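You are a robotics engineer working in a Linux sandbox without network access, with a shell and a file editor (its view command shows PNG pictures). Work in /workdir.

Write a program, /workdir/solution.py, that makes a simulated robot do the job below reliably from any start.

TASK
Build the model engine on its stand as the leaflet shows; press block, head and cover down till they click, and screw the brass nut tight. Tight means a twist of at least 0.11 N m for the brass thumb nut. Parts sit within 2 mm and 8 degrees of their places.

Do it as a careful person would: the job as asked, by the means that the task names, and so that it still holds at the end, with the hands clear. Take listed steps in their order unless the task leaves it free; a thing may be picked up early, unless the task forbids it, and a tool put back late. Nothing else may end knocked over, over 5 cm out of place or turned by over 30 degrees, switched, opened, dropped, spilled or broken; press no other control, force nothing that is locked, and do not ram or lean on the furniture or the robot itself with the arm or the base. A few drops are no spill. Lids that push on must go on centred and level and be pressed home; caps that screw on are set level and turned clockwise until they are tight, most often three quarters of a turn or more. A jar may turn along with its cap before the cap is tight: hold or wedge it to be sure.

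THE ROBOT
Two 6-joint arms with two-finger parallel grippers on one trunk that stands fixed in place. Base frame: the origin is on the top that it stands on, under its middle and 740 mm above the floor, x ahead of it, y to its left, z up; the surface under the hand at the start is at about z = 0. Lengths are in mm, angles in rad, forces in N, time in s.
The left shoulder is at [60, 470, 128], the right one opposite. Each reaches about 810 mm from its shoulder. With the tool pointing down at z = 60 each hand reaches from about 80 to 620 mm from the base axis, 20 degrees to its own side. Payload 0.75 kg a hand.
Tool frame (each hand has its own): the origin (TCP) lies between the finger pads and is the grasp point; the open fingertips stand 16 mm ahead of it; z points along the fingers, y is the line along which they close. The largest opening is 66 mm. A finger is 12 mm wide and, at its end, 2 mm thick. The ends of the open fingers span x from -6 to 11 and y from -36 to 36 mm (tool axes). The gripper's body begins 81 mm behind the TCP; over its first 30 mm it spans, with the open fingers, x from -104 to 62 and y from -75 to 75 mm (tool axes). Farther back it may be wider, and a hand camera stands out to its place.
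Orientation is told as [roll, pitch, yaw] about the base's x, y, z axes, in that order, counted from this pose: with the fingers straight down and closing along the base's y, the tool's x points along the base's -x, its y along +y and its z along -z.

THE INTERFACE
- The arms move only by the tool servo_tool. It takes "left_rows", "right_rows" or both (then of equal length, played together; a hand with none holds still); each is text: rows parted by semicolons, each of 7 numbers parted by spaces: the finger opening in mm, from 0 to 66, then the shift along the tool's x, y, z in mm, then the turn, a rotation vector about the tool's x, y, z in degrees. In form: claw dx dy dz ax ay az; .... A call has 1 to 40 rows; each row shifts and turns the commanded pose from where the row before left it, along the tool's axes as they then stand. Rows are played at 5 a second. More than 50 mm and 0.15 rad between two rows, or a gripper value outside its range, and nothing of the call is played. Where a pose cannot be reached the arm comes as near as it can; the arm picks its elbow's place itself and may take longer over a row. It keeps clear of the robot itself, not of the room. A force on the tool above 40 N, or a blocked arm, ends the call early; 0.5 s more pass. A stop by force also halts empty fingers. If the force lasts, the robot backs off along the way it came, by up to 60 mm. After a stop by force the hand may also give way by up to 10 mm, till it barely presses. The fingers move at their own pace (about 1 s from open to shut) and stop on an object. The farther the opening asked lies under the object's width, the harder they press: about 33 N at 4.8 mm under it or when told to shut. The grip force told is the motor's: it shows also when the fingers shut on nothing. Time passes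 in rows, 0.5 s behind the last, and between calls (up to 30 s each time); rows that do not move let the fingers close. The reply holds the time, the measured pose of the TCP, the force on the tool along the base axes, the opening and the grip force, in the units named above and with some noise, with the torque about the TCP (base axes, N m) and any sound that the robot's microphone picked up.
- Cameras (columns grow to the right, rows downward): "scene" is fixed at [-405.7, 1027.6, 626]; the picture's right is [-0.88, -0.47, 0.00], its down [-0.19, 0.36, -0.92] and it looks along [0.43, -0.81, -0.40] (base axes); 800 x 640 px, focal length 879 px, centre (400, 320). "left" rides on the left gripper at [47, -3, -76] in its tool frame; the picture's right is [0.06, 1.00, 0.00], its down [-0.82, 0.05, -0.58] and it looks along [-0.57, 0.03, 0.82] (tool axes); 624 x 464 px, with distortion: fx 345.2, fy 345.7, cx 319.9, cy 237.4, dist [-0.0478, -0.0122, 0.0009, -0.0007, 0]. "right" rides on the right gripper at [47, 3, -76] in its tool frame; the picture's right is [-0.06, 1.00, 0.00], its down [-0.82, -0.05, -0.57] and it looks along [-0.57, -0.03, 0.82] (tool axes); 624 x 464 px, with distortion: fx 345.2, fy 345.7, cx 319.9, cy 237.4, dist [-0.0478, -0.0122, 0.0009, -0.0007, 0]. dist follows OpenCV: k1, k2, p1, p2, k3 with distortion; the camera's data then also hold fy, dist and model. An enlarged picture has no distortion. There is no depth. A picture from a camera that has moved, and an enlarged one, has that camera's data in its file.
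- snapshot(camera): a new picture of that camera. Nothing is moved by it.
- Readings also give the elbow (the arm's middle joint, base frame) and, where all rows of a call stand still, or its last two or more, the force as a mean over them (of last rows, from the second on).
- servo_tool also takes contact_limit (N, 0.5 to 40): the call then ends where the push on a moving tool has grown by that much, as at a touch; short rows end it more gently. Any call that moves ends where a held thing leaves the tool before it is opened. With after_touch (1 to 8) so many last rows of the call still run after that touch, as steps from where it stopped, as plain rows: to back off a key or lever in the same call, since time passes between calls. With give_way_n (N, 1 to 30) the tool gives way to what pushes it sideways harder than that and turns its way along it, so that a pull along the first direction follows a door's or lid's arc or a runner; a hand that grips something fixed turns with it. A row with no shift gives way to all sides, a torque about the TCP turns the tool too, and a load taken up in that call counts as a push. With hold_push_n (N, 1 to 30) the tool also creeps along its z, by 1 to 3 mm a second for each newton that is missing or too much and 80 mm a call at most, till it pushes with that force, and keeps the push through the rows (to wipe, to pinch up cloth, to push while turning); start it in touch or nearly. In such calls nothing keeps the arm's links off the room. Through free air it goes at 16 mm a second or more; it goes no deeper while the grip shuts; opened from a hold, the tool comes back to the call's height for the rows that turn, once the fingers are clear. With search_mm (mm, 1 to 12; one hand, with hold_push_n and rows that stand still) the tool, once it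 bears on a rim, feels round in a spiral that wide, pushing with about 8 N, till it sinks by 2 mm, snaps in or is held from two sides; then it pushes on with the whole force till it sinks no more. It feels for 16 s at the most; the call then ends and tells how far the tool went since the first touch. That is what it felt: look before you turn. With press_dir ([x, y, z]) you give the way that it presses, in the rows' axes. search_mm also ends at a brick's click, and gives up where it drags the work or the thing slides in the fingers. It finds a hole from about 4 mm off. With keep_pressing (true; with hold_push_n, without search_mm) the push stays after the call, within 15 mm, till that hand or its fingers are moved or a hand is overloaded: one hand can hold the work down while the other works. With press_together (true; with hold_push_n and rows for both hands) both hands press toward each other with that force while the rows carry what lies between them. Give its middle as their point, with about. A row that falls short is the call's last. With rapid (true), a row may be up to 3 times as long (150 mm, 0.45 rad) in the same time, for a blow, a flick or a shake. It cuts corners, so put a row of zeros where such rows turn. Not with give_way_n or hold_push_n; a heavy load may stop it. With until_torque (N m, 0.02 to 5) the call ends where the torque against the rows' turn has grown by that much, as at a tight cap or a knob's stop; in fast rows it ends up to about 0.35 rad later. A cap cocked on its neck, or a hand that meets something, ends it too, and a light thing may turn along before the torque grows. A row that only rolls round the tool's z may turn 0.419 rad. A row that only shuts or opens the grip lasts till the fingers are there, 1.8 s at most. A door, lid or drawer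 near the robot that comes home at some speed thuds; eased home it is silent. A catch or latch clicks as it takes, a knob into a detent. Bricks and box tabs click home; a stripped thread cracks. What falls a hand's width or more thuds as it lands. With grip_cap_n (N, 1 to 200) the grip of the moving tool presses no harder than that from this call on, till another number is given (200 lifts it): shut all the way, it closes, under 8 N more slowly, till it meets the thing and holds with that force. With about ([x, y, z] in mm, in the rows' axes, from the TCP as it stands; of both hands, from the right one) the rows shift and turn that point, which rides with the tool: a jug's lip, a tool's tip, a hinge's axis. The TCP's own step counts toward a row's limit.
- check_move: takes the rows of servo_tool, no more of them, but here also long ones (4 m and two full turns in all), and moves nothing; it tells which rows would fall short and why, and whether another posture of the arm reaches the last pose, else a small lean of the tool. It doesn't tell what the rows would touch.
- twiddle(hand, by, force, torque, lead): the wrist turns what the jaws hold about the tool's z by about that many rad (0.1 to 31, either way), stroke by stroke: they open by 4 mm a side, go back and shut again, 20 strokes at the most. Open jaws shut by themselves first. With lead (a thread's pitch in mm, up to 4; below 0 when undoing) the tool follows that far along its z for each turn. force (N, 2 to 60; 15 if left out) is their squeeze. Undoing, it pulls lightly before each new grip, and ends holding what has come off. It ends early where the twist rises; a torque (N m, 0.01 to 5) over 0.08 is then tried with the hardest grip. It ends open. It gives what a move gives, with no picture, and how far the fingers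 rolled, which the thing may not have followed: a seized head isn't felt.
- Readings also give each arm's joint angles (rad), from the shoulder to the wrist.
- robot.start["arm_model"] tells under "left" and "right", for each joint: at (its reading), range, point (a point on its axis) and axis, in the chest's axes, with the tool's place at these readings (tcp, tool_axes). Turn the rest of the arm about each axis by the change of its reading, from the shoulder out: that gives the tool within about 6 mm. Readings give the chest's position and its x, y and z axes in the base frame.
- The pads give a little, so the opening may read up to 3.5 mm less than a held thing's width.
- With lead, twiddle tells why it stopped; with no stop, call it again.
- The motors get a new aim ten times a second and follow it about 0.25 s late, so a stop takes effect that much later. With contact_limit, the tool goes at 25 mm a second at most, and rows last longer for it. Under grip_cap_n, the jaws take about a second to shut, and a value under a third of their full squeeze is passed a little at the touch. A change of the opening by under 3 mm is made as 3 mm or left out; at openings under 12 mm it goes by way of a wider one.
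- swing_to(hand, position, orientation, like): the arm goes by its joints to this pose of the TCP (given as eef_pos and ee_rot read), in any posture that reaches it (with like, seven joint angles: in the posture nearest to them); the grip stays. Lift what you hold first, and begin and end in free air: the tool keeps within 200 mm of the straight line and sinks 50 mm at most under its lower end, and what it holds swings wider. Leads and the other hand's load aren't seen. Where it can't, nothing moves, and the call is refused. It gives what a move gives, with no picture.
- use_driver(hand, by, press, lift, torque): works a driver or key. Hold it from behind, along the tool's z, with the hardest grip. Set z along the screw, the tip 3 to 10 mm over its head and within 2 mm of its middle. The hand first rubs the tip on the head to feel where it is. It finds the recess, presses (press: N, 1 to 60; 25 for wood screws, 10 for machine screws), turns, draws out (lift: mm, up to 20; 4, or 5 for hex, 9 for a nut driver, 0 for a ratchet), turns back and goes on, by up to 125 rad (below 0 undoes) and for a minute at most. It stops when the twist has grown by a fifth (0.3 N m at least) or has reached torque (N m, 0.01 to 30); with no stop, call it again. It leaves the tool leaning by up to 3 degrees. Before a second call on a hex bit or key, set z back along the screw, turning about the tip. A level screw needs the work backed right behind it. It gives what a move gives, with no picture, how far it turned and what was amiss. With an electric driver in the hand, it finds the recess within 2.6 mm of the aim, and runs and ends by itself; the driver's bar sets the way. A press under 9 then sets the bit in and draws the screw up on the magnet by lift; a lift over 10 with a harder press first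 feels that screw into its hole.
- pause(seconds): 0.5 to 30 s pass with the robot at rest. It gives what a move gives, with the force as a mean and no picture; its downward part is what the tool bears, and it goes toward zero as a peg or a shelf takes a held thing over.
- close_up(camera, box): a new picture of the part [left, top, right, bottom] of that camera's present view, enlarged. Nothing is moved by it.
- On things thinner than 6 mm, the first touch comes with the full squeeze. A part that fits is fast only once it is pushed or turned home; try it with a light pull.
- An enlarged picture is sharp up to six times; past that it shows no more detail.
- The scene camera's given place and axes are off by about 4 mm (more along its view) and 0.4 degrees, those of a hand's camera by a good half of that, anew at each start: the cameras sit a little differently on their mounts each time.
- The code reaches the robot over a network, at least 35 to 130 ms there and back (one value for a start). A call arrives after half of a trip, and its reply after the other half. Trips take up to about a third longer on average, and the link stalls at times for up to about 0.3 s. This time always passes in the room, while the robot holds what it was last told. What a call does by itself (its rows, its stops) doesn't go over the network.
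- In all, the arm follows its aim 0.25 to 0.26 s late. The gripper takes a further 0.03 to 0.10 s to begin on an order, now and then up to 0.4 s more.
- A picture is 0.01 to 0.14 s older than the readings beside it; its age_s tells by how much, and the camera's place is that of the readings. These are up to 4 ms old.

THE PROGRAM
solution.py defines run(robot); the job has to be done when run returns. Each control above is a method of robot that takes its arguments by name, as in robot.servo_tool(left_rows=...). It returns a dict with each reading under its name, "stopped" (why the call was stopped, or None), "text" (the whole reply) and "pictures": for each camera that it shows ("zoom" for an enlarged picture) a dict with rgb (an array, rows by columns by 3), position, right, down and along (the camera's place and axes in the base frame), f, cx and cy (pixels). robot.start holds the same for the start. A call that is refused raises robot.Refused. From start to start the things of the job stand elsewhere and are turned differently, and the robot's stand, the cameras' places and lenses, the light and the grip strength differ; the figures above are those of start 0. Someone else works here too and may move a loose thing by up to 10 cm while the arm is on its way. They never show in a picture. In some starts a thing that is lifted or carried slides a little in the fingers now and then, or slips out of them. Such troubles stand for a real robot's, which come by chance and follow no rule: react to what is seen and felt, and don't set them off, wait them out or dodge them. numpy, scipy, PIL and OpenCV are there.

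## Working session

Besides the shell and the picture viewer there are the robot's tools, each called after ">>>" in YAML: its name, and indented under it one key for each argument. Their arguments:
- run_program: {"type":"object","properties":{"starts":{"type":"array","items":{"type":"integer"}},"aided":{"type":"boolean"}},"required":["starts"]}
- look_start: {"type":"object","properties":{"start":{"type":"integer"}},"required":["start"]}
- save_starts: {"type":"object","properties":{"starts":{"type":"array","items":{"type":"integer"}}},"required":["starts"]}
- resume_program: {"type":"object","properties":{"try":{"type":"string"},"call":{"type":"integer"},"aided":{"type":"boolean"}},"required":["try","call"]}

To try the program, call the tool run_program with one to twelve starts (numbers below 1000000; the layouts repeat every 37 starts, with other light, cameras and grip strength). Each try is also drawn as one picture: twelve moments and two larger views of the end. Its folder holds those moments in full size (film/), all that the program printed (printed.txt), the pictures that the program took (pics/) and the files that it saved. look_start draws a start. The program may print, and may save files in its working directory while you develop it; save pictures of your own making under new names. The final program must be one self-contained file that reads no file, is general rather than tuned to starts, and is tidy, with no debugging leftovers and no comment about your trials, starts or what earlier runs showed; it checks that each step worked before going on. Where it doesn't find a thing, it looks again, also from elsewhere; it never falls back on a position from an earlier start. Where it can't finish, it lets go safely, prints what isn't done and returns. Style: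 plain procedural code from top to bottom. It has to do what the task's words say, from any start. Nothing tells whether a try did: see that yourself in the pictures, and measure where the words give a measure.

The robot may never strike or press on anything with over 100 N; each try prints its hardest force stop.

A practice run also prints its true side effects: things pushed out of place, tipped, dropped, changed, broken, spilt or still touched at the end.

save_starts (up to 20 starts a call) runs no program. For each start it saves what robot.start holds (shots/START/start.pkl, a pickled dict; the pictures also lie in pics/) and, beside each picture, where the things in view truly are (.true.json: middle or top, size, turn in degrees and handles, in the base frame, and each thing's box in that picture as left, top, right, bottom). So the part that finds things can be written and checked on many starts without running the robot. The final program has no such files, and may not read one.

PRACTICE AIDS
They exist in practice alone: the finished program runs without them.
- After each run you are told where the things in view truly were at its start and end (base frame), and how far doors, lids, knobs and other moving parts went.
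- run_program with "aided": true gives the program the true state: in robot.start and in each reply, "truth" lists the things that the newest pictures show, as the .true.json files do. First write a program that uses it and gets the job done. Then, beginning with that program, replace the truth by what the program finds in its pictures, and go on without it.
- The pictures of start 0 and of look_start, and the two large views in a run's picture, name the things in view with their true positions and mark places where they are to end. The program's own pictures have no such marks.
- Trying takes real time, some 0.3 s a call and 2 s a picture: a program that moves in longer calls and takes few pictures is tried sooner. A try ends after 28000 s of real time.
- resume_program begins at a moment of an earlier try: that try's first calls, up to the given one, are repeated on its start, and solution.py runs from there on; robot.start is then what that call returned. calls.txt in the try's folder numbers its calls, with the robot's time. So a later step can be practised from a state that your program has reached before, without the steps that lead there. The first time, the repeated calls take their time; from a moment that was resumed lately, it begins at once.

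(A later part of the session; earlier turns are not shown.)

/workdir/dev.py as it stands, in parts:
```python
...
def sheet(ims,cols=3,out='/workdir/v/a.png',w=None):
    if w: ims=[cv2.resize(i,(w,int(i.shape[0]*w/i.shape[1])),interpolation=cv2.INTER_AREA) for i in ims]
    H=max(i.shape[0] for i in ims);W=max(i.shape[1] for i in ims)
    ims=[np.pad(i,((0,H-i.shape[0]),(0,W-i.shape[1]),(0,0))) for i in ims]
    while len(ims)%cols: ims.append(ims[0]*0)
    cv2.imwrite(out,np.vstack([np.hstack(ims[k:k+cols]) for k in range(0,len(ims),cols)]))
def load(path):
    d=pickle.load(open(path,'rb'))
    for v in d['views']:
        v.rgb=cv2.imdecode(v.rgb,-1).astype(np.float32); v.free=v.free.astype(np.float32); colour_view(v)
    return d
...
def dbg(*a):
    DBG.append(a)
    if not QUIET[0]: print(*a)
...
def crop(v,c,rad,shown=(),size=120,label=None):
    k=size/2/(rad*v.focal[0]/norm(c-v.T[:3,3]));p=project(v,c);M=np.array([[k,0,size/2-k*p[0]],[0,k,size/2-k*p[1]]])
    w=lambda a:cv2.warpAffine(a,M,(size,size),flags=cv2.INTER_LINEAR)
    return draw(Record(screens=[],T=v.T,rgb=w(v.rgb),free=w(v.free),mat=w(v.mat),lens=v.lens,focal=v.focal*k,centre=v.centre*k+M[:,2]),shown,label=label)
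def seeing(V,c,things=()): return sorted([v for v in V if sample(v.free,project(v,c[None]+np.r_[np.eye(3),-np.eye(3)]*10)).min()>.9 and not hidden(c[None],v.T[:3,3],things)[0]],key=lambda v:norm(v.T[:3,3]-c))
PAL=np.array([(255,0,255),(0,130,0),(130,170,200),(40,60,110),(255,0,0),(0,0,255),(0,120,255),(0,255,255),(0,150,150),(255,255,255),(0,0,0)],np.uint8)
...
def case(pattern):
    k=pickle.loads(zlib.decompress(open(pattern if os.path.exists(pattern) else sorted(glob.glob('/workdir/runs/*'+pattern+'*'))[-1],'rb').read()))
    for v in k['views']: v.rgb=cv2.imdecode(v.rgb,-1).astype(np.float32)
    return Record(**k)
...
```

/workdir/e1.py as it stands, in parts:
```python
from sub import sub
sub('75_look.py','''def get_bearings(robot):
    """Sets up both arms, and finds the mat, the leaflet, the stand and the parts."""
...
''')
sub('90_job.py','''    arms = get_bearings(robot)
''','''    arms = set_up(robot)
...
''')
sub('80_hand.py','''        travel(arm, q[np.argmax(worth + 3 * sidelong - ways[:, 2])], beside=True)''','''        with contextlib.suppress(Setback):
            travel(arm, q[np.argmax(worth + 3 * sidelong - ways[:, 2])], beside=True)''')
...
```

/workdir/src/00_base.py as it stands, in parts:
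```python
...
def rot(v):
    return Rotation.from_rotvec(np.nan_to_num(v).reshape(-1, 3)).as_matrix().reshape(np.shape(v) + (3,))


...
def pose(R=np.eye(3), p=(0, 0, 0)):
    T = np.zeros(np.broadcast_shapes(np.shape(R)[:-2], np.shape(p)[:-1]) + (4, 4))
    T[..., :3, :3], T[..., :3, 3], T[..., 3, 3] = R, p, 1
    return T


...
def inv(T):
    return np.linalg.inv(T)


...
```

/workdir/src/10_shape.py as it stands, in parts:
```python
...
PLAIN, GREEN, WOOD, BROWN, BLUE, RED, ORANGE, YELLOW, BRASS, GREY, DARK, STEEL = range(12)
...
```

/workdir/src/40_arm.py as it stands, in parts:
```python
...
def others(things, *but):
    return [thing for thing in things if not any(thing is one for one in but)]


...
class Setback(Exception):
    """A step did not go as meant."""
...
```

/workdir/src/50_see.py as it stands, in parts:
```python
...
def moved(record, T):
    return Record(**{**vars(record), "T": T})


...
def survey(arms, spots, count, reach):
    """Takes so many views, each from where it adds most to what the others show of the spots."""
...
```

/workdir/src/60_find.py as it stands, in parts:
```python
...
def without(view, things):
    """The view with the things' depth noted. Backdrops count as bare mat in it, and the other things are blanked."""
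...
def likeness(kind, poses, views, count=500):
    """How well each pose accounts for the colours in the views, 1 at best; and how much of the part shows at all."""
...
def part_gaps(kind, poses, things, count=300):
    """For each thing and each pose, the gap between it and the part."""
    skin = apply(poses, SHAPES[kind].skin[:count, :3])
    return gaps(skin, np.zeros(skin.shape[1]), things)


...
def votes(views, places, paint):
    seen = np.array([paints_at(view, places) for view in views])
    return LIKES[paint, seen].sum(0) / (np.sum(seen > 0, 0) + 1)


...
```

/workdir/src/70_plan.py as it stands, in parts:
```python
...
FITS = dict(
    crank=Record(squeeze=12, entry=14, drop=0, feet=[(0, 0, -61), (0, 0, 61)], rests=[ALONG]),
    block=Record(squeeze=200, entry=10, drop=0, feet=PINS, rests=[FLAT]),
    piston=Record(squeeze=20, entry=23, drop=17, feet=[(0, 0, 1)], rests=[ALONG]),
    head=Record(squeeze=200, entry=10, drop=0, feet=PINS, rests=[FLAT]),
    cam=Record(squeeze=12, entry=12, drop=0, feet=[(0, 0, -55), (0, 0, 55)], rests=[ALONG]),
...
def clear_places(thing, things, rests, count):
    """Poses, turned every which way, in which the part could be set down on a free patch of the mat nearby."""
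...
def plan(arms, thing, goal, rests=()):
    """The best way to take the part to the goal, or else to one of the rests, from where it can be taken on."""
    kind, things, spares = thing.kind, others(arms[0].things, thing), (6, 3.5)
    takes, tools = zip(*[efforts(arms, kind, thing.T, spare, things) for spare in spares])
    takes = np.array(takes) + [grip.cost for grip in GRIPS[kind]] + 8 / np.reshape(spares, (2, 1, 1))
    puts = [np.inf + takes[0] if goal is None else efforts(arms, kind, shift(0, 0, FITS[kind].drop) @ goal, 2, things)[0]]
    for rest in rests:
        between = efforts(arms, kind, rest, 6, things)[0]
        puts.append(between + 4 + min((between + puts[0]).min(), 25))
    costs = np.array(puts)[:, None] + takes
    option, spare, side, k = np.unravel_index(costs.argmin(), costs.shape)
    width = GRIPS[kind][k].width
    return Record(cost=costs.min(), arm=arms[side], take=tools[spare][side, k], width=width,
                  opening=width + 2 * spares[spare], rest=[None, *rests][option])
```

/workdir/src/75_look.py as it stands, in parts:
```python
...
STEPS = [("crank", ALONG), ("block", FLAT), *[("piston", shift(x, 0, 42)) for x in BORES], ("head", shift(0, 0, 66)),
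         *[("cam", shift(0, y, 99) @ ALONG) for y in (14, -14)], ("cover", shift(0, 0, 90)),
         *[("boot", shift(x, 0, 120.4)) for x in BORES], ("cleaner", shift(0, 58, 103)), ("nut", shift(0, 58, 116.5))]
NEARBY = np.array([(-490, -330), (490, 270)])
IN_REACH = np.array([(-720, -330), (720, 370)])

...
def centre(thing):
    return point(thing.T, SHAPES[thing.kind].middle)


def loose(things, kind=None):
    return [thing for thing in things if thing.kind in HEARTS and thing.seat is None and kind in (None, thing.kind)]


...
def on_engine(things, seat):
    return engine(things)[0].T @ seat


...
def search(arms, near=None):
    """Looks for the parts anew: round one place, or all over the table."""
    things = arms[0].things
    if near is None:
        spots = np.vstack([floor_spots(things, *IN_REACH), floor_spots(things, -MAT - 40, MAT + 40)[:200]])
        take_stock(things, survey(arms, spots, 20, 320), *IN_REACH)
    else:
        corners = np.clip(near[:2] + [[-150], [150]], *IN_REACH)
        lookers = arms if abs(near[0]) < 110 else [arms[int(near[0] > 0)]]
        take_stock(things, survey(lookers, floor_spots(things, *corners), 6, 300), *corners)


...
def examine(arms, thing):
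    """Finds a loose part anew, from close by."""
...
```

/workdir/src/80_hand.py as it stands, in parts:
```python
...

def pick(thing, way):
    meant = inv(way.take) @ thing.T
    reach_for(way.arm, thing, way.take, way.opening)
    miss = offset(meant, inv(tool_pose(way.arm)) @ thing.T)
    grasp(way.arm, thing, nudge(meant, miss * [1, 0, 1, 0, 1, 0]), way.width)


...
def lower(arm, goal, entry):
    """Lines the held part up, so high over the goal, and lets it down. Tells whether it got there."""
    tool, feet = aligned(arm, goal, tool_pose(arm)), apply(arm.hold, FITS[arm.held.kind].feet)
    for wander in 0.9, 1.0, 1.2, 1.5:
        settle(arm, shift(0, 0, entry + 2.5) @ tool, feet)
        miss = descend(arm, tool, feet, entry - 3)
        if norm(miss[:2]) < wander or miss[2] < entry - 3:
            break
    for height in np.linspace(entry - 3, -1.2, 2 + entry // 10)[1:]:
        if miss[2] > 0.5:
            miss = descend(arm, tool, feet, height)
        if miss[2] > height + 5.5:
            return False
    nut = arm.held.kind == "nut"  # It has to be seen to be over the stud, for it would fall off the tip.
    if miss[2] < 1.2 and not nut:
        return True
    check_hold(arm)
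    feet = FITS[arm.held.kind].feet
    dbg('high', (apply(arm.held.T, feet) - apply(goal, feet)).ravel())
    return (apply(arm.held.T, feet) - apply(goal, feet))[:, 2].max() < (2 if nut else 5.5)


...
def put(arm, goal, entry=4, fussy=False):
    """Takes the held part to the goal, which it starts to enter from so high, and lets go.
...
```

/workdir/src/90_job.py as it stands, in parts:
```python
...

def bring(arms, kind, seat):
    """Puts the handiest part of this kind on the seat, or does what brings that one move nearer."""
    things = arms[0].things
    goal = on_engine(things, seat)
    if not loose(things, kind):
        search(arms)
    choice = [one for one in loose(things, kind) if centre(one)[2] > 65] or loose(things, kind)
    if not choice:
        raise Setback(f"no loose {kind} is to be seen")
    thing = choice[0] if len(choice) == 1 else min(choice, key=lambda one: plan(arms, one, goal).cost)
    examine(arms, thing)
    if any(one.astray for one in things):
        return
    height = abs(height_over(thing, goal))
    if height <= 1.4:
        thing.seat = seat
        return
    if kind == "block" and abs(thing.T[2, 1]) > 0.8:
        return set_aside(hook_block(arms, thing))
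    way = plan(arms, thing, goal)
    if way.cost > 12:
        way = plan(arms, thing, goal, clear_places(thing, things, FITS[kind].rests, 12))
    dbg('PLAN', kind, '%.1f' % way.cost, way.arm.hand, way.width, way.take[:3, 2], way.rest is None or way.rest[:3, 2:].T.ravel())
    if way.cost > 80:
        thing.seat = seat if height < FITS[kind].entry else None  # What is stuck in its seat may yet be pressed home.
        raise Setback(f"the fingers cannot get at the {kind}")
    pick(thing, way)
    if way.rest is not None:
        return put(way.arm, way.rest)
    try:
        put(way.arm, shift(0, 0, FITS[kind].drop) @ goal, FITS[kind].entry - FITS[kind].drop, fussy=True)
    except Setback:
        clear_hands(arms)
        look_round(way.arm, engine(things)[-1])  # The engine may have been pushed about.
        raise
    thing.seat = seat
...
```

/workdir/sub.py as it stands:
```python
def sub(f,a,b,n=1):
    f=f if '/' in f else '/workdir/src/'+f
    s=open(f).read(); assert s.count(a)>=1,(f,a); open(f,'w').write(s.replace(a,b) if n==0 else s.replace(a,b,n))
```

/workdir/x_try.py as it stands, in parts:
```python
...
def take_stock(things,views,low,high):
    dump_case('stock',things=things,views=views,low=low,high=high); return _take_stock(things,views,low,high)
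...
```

View /workdir/v/a.png

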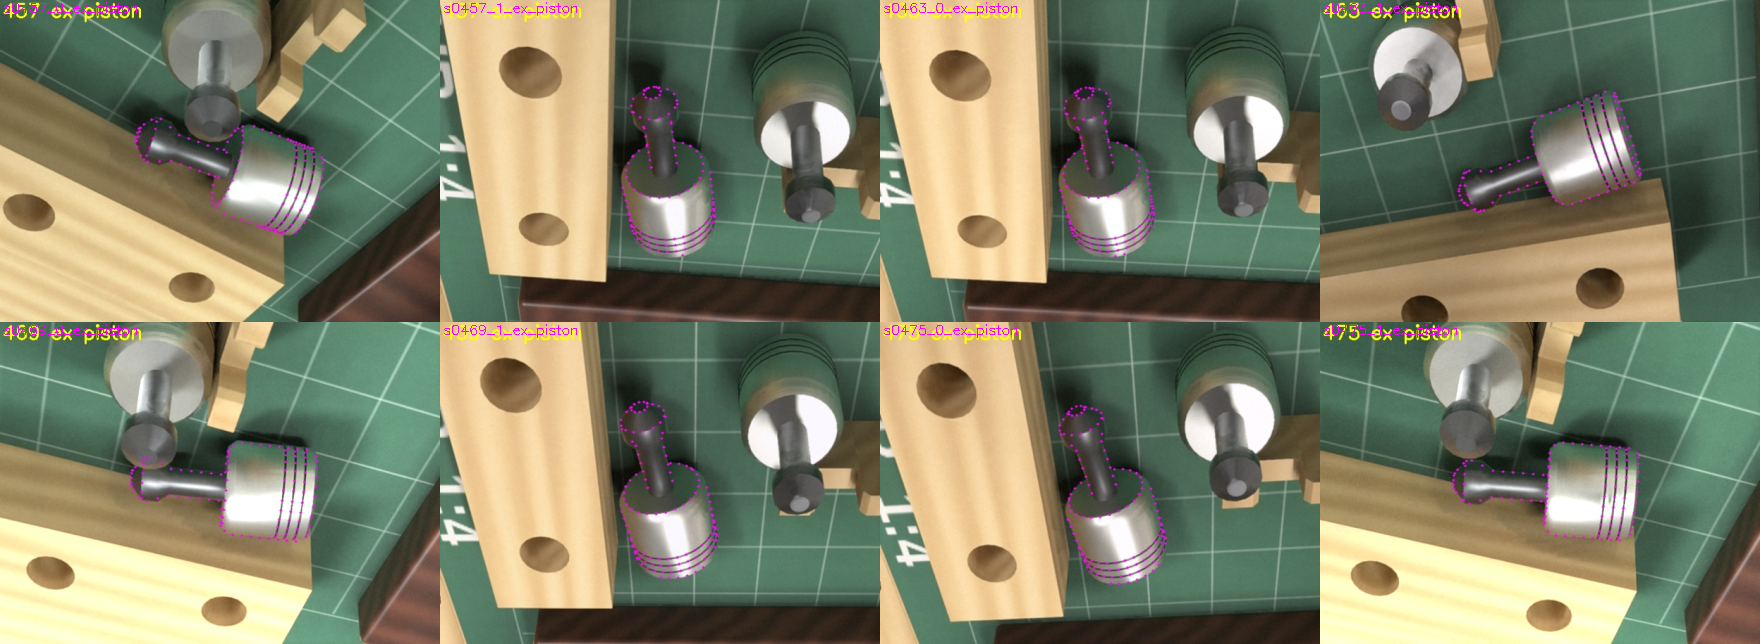

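```bash
cd /workdir && grep -E "stock piston|SETB|examine piston|STEP piston|PLAN piston" runs/068_start226/dbg.txt | cut -c1-140 | awk 'NR>58' | grep -v "0. 0. 0." | head -20; grep "stock piston" runs/068_start233/dbg.txt; ls runs/068_start233/state* runs/068_start226/*stock*; cat > p233.py <<'EOF'
exec(open('dev.py').read())
A,things=pickle.load(open('runs/068_start233/state390.pkl','rb'))
for a,o in zip(A,A[::-1]): a.other,a.things=o,things
goal=on_engine(things,STEPS[4][1])
L=loose(things,'piston')
for t in L:
    w=plan(A,t,goal); w2=plan(A,t,goal,clear_places(t,things,FITS['piston'].rests,12))
    print(centre(t),t.T[:3,2],w.cost,w2.cost,w2.width)
things[:]=others(things,L[1] if abs(L[0].T[2,2])<.3 else L[0])
t=loose(things,'piston')[0]
w=plan(A,t,goal); w2=plan(A,t,goal,clear_places(t,things,FITS['piston'].rests,12)); print('alone',centre(t),w.cost,w2.cost,w2.width,w2.take[:3,2])
EOF
python p233.py
```

```text
[777 1309] stock piston [-520.32  367.59   34.54] [0.11 0.38 0.32]
[783 1327] examine piston [ 0.57  0.1  13.   -0.39] [-571.7   373.72   53.64] [-51.38   6.13  19.1 ]
[783 1327] SETBACK the piston is not where it was
[795 1342] stock piston [-436.23  375.69   23.01] [0.11 0.38 0.29]
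[795 1342] stock piston [-433.6   374.64   25.57] [0.12 0.39 0.3 ]
[795 1342] stock piston [-436.29  375.44   20.72] [0.11 0.38 0.3 ]
[795 1342] stock piston [-427.73  373.63   25.25] [0.09 0.38 0.24]
[795 1342] stock piston [-356.89  373.91   64.62] [0.13 0.52 0.25]
[795 1342] stock piston [-433.32  370.62   35.86] [0.12 0.4  0.3 ]
[837 1416] stock piston [-405.65  -34.16   13.33] [0.26 0.42 0.62]
[843 1431] examine piston [  0.46   0.51 125.    -1.  ] [-405.12  -34.82   12.38] [ 0.53 -0.66 -0.95]
[843 1431] PLAN piston 14.4 left 10 [-0.36 -0.61 -0.71] [   0.84   -0.54    0.   -280.67   68.22   11.47]
[884 1496] examine piston [  0.73   0.74 194.95   0.  ] [-284.65   63.4    11.53] [-3.29 -3.93 -0.02]
[884 1496] PLAN piston 4.9 left 23 [-0.48  0.31 -0.82] True
[33 47] stock piston [-333.51 -138.18   13.77] [0.33 0.61 0.55]
[33 47] stock piston [-217.35  -62.07   18.37] [0.25 0.61 0.41]
[33 47] stock piston [-171.22  -71.44   17.63] [0.28 0.63 0.45]
[33 47] stock piston [327.77 -59.09   4.89] [0.1  0.39 0.25]
[33 47] stock piston [327.04 -59.38   4.94] [0.11 0.4  0.27]
[33 47] stock piston [-291.59  -32.82   15.43] [0.11 0.41 0.26]
[125 196] stock piston [-174.13  -46.99   22.82] [0.42 0.76 0.56]
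[125 196] stock piston [-151.42  -78.68   10.7 ] [0.36 0.8  0.45]
[125 196] stock piston [-321.82  -40.07    6.74] [0.25 0.47 0.54]
runs/068_start226/c0033_stock.pkl
runs/068_start226/c0537_stock.pkl
runs/068_start226/c0579_stock.pkl
runs/068_start226/c0598_stock.pkl
runs/068_start226/c0616_stock.pkl
runs/068_start226/c0657_stock.pkl
runs/068_start226/c0675_stock.pkl
runs/068_start226/c0717_stock.pkl
runs/068_start226/c0736_stock.pkl
runs/068_start226/c0777_stock.pkl
runs/068_start226/c0795_stock.pkl
runs/068_start226/c0837_stock.pkl
runs/068_start233/state107.pkl
runs/068_start233/state2.pkl
runs/068_start233/state271.pkl
runs/068_start233/state320.pkl
runs/068_start233/state33.pkl
runs/068_start233/state390.pkl
runs/068_start233/state475.pkl
[-174.12  -47.05   22.82] [ 0.    0.01 -1.  ] inf 13.370980731710006 23
[-151.41  -78.71   10.75] [0.98 0.2  0.  ] 22928.73612741691 104.54468695189883 23
alone [-151.41  -78.71   10.75] 22928.73612741691 21.04787878145472 10 [ 0.3  -0.49 -0.81]
```

```bash
cd /workdir && cat > p226.py <<'EOF'
exec(open('dev.py').read())
P=np.array([-405.3,-34.6,1.]); ims=[]
for n in ('0033','0537','0579','0657','0717','0777','0837'):
    k=case(f'runs/068_start226/c{n}_stock.pkl')
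    V=seeing(k.views,P,k.things)
    T=pose(rot(X*np.pi),(-405.12,-34.82,12.6))
    W=[without(v,k.things) for v in k.views]
    print(n,len(k.views),len(V),'like %.2f'%likeness('piston',T[None],W)[0][0],'votes',votes(W,np.array([P,P+8*Z,P+20*Z]),GREY))
    for v in (V+[None]*4)[:4]:
        if v is None: ims+=[np.zeros((110,110,3),np.uint8)]*2; continue
        ims.append(crop(v,P+10*Z,40,size=110,label=n)); ims.append(crop(moved(Record(**{**vars(v),'rgb':PAL[v.paints][:,:,::-1].astype(np.float32)}),v.T),P+10*Z,40,size=110))
sheet(ims,8)
EOF
python p226.py
```

```text
0033 14 4 like 0.13 votes [-0.12  0.8   0.05]
0537 20 2 like 0.27 votes [0.67 0.5  0.5 ]
0579 20 2 like 0.18 votes [0.5  0.67 0.67]
0657 20 1 like 0.15 votes [0.  0.5 0.5]
0717 20 2 like 0.33 votes [0.5  0.5  0.67]
0777 20 0 like 0.27 votes [0.67 0.5  0.5 ]
0837 20 4 like 0.41 votes [0.67 0.8  0.3 ]
```

View /workdir/v/a.png

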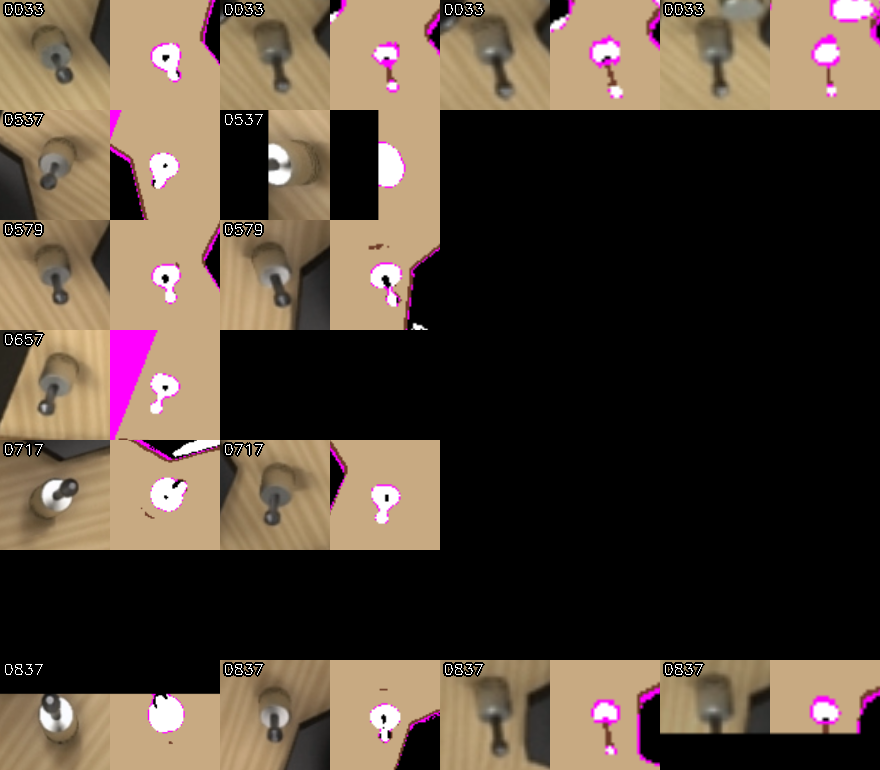

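```bash
cd /workdir && cat > p226b.py <<'EOF'
exec(open('dev.py').read())
QUIET[0]=True
for n in ('0033','0537','0579','0657','0717','0777','0837')[int(sys.argv[1])::2]:
  for rep in range(2):
    k=case(f'runs/068_start226/c{n}_stock.pkl'); DBG.clear(); t=time.time()
    take_stock(k.things,k.views,*NEARBY)
    print(n,'%.0fs'%(time.time()-t),*['%s%s'%(a[2].astype(int),a[3]) for a in DBG if a[0]=='stock' and a[1]=='piston'][-4:],flush=True)
EOF
(python p226b.py 0 > /tmp/c0.txt 2>&1 &) ; python p226b.py 1; sleep 45; cat /tmp/c0.txt
```

```text
0537 12s [-405  -34   12][0.17 0.31 0.55]
0537 10s [-405  -34   13][0.17 0.31 0.56]
0657 9s [-407  -34   14][0.09 0.15 0.64]
0657 36s [ 19 -62  61][0.06 0.24 0.25] [ 35 -59  61][0.06 0.28 0.22] [ 15 -42  50][0.07 0.26 0.29] [  5 -89  53][0.05 0.06 0.8 ]
0777 11s [-405  -34   12][0.15 0.25 0.61]
0777 10s [-412  -47    5][0.17 0.39 0.43]
0033 78s [-314 -150   11][0.35 0.63 0.55] [ 72 -81  50][0.03 0.22 0.15] [ 59 -91  34][0.07 0.37 0.19] [-54 -66  51][0.01 0.03 0.27]
0033 45s [-314 -150   11][0.35 0.62 0.56] [-155 -139   11][0.34 0.66 0.51] [ 74 -89  38][0.05 0.24 0.22] [-405  -34   13][0.08 0.14 0.59]
0579 6s [-406  -34   12][0.15 0.24 0.63]
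```

```bash
cd /workdir && python - <<'EOF'
exec(open('sub.py').read())
sub('80_hand.py','< (2 if nut else 5.5)','< (1.5 if nut else 5.5)')
sub('70_plan.py','''    return Record(cost=costs.min(), arm=arms[side], take=tools[spare][side, k], width=width,
                  opening=width + 2 * spares[spare], rest=[None, *rests][option])
''','''    return Record(thing=thing, cost=costs.min(), arm=arms[side], take=tools[spare][side, k], width=width,
                  opening=width + 2 * spares[spare], rest=[None, *rests][option])


def best_way(arms, choice, goal):
    """The best plan for any of these parts: by way of a rest, if none of them goes well to the goal at once."""
    ways = [plan(arms, one, goal) for one in choice]
    if min(way.cost for way in ways) > 12:
        ways = [plan(arms, one, goal, clear_places(one, arms[0].things, FITS[one.kind].rests, 12)) for one in choice]
    return min(ways, key=lambda way: way.cost)
''')
sub('80_hand.py','''def pick(thing, way):
    meant = inv(way.take) @ thing.T
''','''def pick(way):
    thing, meant = way.thing, inv(way.take) @ way.thing.T
''')
sub('90_job.py','''def bring(arms, kind, seat):
''','''def make_room(arms, thing):
    """Sets aside one of the loose parts that hem this one in."""
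    near = others(loose(arms[0].things), thing)
    room = part_gaps(thing.kind, thing.T[None], near)[:, 0]
    for k in np.argsort(room)[:np.sum(room < 25)]:
        examine(arms, near[k])
        way = best_way(arms, [near[k]], None)
        dbg('ROOM', near[k].kind, way.cost)
        if way.cost <= 80:
            pick(way)
            return put(way.arm, way.rest)
    raise Setback(f"the fingers cannot get at the {thing.kind}")


def bring(arms, kind, seat):
''')
sub('90_job.py','min(choice, key=lambda one: plan(arms, one, goal).cost)','best_way(arms, choice, goal).thing')
sub('90_job.py','''    way = plan(arms, thing, goal)
    if way.cost > 12:
        way = plan(arms, thing, goal, clear_places(thing, things, FITS[kind].rests, 12))
''','''    way = best_way(arms, [thing], goal)
''')
sub('90_job.py','''    if way.cost > 80:
        thing.seat = seat if height < FITS[kind].entry else None  # What is stuck in its seat may yet be pressed home.
        raise Setback(f"the fingers cannot get at the {kind}")
    pick(thing, way)
''','''    if way.cost > 80 and height < FITS[kind].entry:
        thing.seat = seat  # What is stuck in its seat may yet be pressed home.
        return
    if way.cost > 80:
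        return make_room(arms, thing)
    pick(way)
''')
sub('75_look.py','''        take_stock(things, survey(arms, spots, 20, 320), *IN_REACH)
''','''        views = survey(arms, spots, 20, 320)
        for corners in NEARBY, IN_REACH:
            take_stock(things, views, *corners)
''')
sub('75_look.py','(720, 370)])','(720, 340)])')
EOF
python final.py; grep -n "pick(" src/*.py; cat mk.sh; sed -n 1,40p mock.py | cut -c1-160; grep -n "^390 \|^391 \|^389 " runs/068_start233/calls.txt; grep -E "AFRESH" -B1 -A1 runs/068_start209/dbg.txt | cut -c1-150; for d in runs/068*; do tail -1 $d/dbg.txt; done
```

```text
unused top: {'run'}
2121 lines; long: []
src/80_hand.py:47:def pick(way):
src/90_job.py:58:            pick(way)
src/90_job.py:89:    pick(way)
cd /workdir; export OMP_NUM_THREADS=1 OPENBLAS_NUM_THREADS=1; python mock.py $1 > v/a.txt 2>&1 & python mock.py $2 > v/b.txt 2>&1; wait; tail -n 12 v/a.txt v/b.txt | cut -c1-250
# kinematic smoke test: ideal vision, no contacts
exec(open('dev.py').read())
def show(*a): pass
A0=open('runs/017_start0/state32.pkl','rb').read() if os.path.exists('runs/017_start0/state32.pkl') else open(sorted(glob.glob('runs/017_start0/state*.pkl'))[0]
class Mock:
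    class Refused(Exception): pass
    def __init__(s,A): s.A=A; s.C={a.hand:shift(*a.shoulder)@forward(a,a.q) for a in A}; s.w={a.hand:66. for a in A}; s.min=0; s.t=0
    def pause(s,**k): return s.servo_tool()
    def servo_tool(s,**k):
        r=dict(stopped='the torque' if k.get('until_torque') else None,heard='snap',text='')
        for h in s.C:
            for row in k.get(h+'_rows','').split(';') if h+'_rows' in k else []:
                x=np.array(row.split(),float); assert norm(x[1:4])<50 and norm(np.radians(x[4:]))<.15,row
                s.C[h]=s.C[h]@pose(rot(np.radians(x[4:])),x[1:4]); s.w[h]=max(x[0],s.min if x[0]==0 else 0); s.t+=.2
            T=s.C[h]; r.update({h+'_eef_pos':T[:3,3],h+'_ee_rot':Rotation.from_matrix(T[:3,:3]@DOWN).as_euler('xyz'),h+'_width':s.w[h],h+'_ft_force':[0,0,0],h+'
        s.t+=.6; return r
FRICTION=FRICTION*0; DROOP=DROOP*0
LOG=Record(robot=Record(truth=[]))
def EXP(*a): pass
_grasp=grasp
def grasp(arm,thing,hold,width): arm.robot.min=width-1; _grasp(arm,thing,hold,width)
def picture(arm,*a): return Record(T=tool_pose(arm)@arm.eye.T)
def locate(*a): return True
def without(v,t): return v
def note_strays(*a): pass
def track_engine(*a): pass
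def sightings(*a): return []
def search(*a): raise Setback('search')
def likeness(*a): return [[.5]]
_screw=screw
def screw(arms,*a): arms[0].robot.min=25; return _screw(arms,*a)
def find(kind,views,things,seeds): return Record(T=seeds[0],match=.6,share=.7,support=99)
def refit(thing,guesses,*a): return Record(T=min(guesses,key=lambda T:T[2,3]+0*T[0,0]) if isinstance(guesses,list) else guesses[0],share=.7,support=99)
QUIET[0]=True
if __name__=='__main__':
  for i in map(int,sys.argv[1:]):
    A,_=pickle.loads(A0); old=things_of(i); DBG.clear(); t0=time.process_time()
    things=old
    for a,o in zip(A,A[::-1]):
        a.things,a.other=things,o; a.error*=0; a.bias=DROOP; a.berth=0; a.error[:3]=things[1].T[:3,3]-ROUGH_BASE[:3,3]; a.aim=a.q=np.array([-0.35*np.sign(a.shou
389:389 588.8 s snapshot
390:390 589.0 s close_up
391:391 596.7 s servo_tool
[10 17] locate right False 0.41 538 True [ 21.22  77.36  -0.04 -31.72  48.57   0.7 ] 1.5 6 sd 93.4 124.4
[10 17] AFRESH right False [-18.2  -18.96  -0.53  -1.85   1.74  -1.02]
[10 17] locate right False 0.37 484 True [ 24.08  81.7   -9.12 -51.82  57.5   -3.49] 1.9 6 sd 93.4 124.4
--
[14 22] locate right False 0.28 387 True [  3.83   8.41  20.9  -37.15  46.35  -0.47] 6.9 6 sd 8.6 18.3
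[14 22] AFRESH right False [ 0.    0.27 -0.04 -0.26 -0.49 -4.82]
[14 22] locate right False 0.30 406 True [  -0.44   50.01   -7.1  -207.4    -2.85   -4.45] 3.6 6 sd 97.7 125.0
[1307 2084] END cpu 322 mem 488
[1279 2079] END cpu 332 mem 497
[1191 1866] END cpu 305 mem 504
[1369 2238] END cpu 346 mem 502
[1681 2809] END cpu 504 mem 596
[1126 1774] END cpu 279 mem 504
[1218 1895] END cpu 302 mem 557
[1254 1985] END cpu 292 mem 496
[1263 1940] END cpu 318 mem 523
[476 890] END cpu 369 mem 555
```

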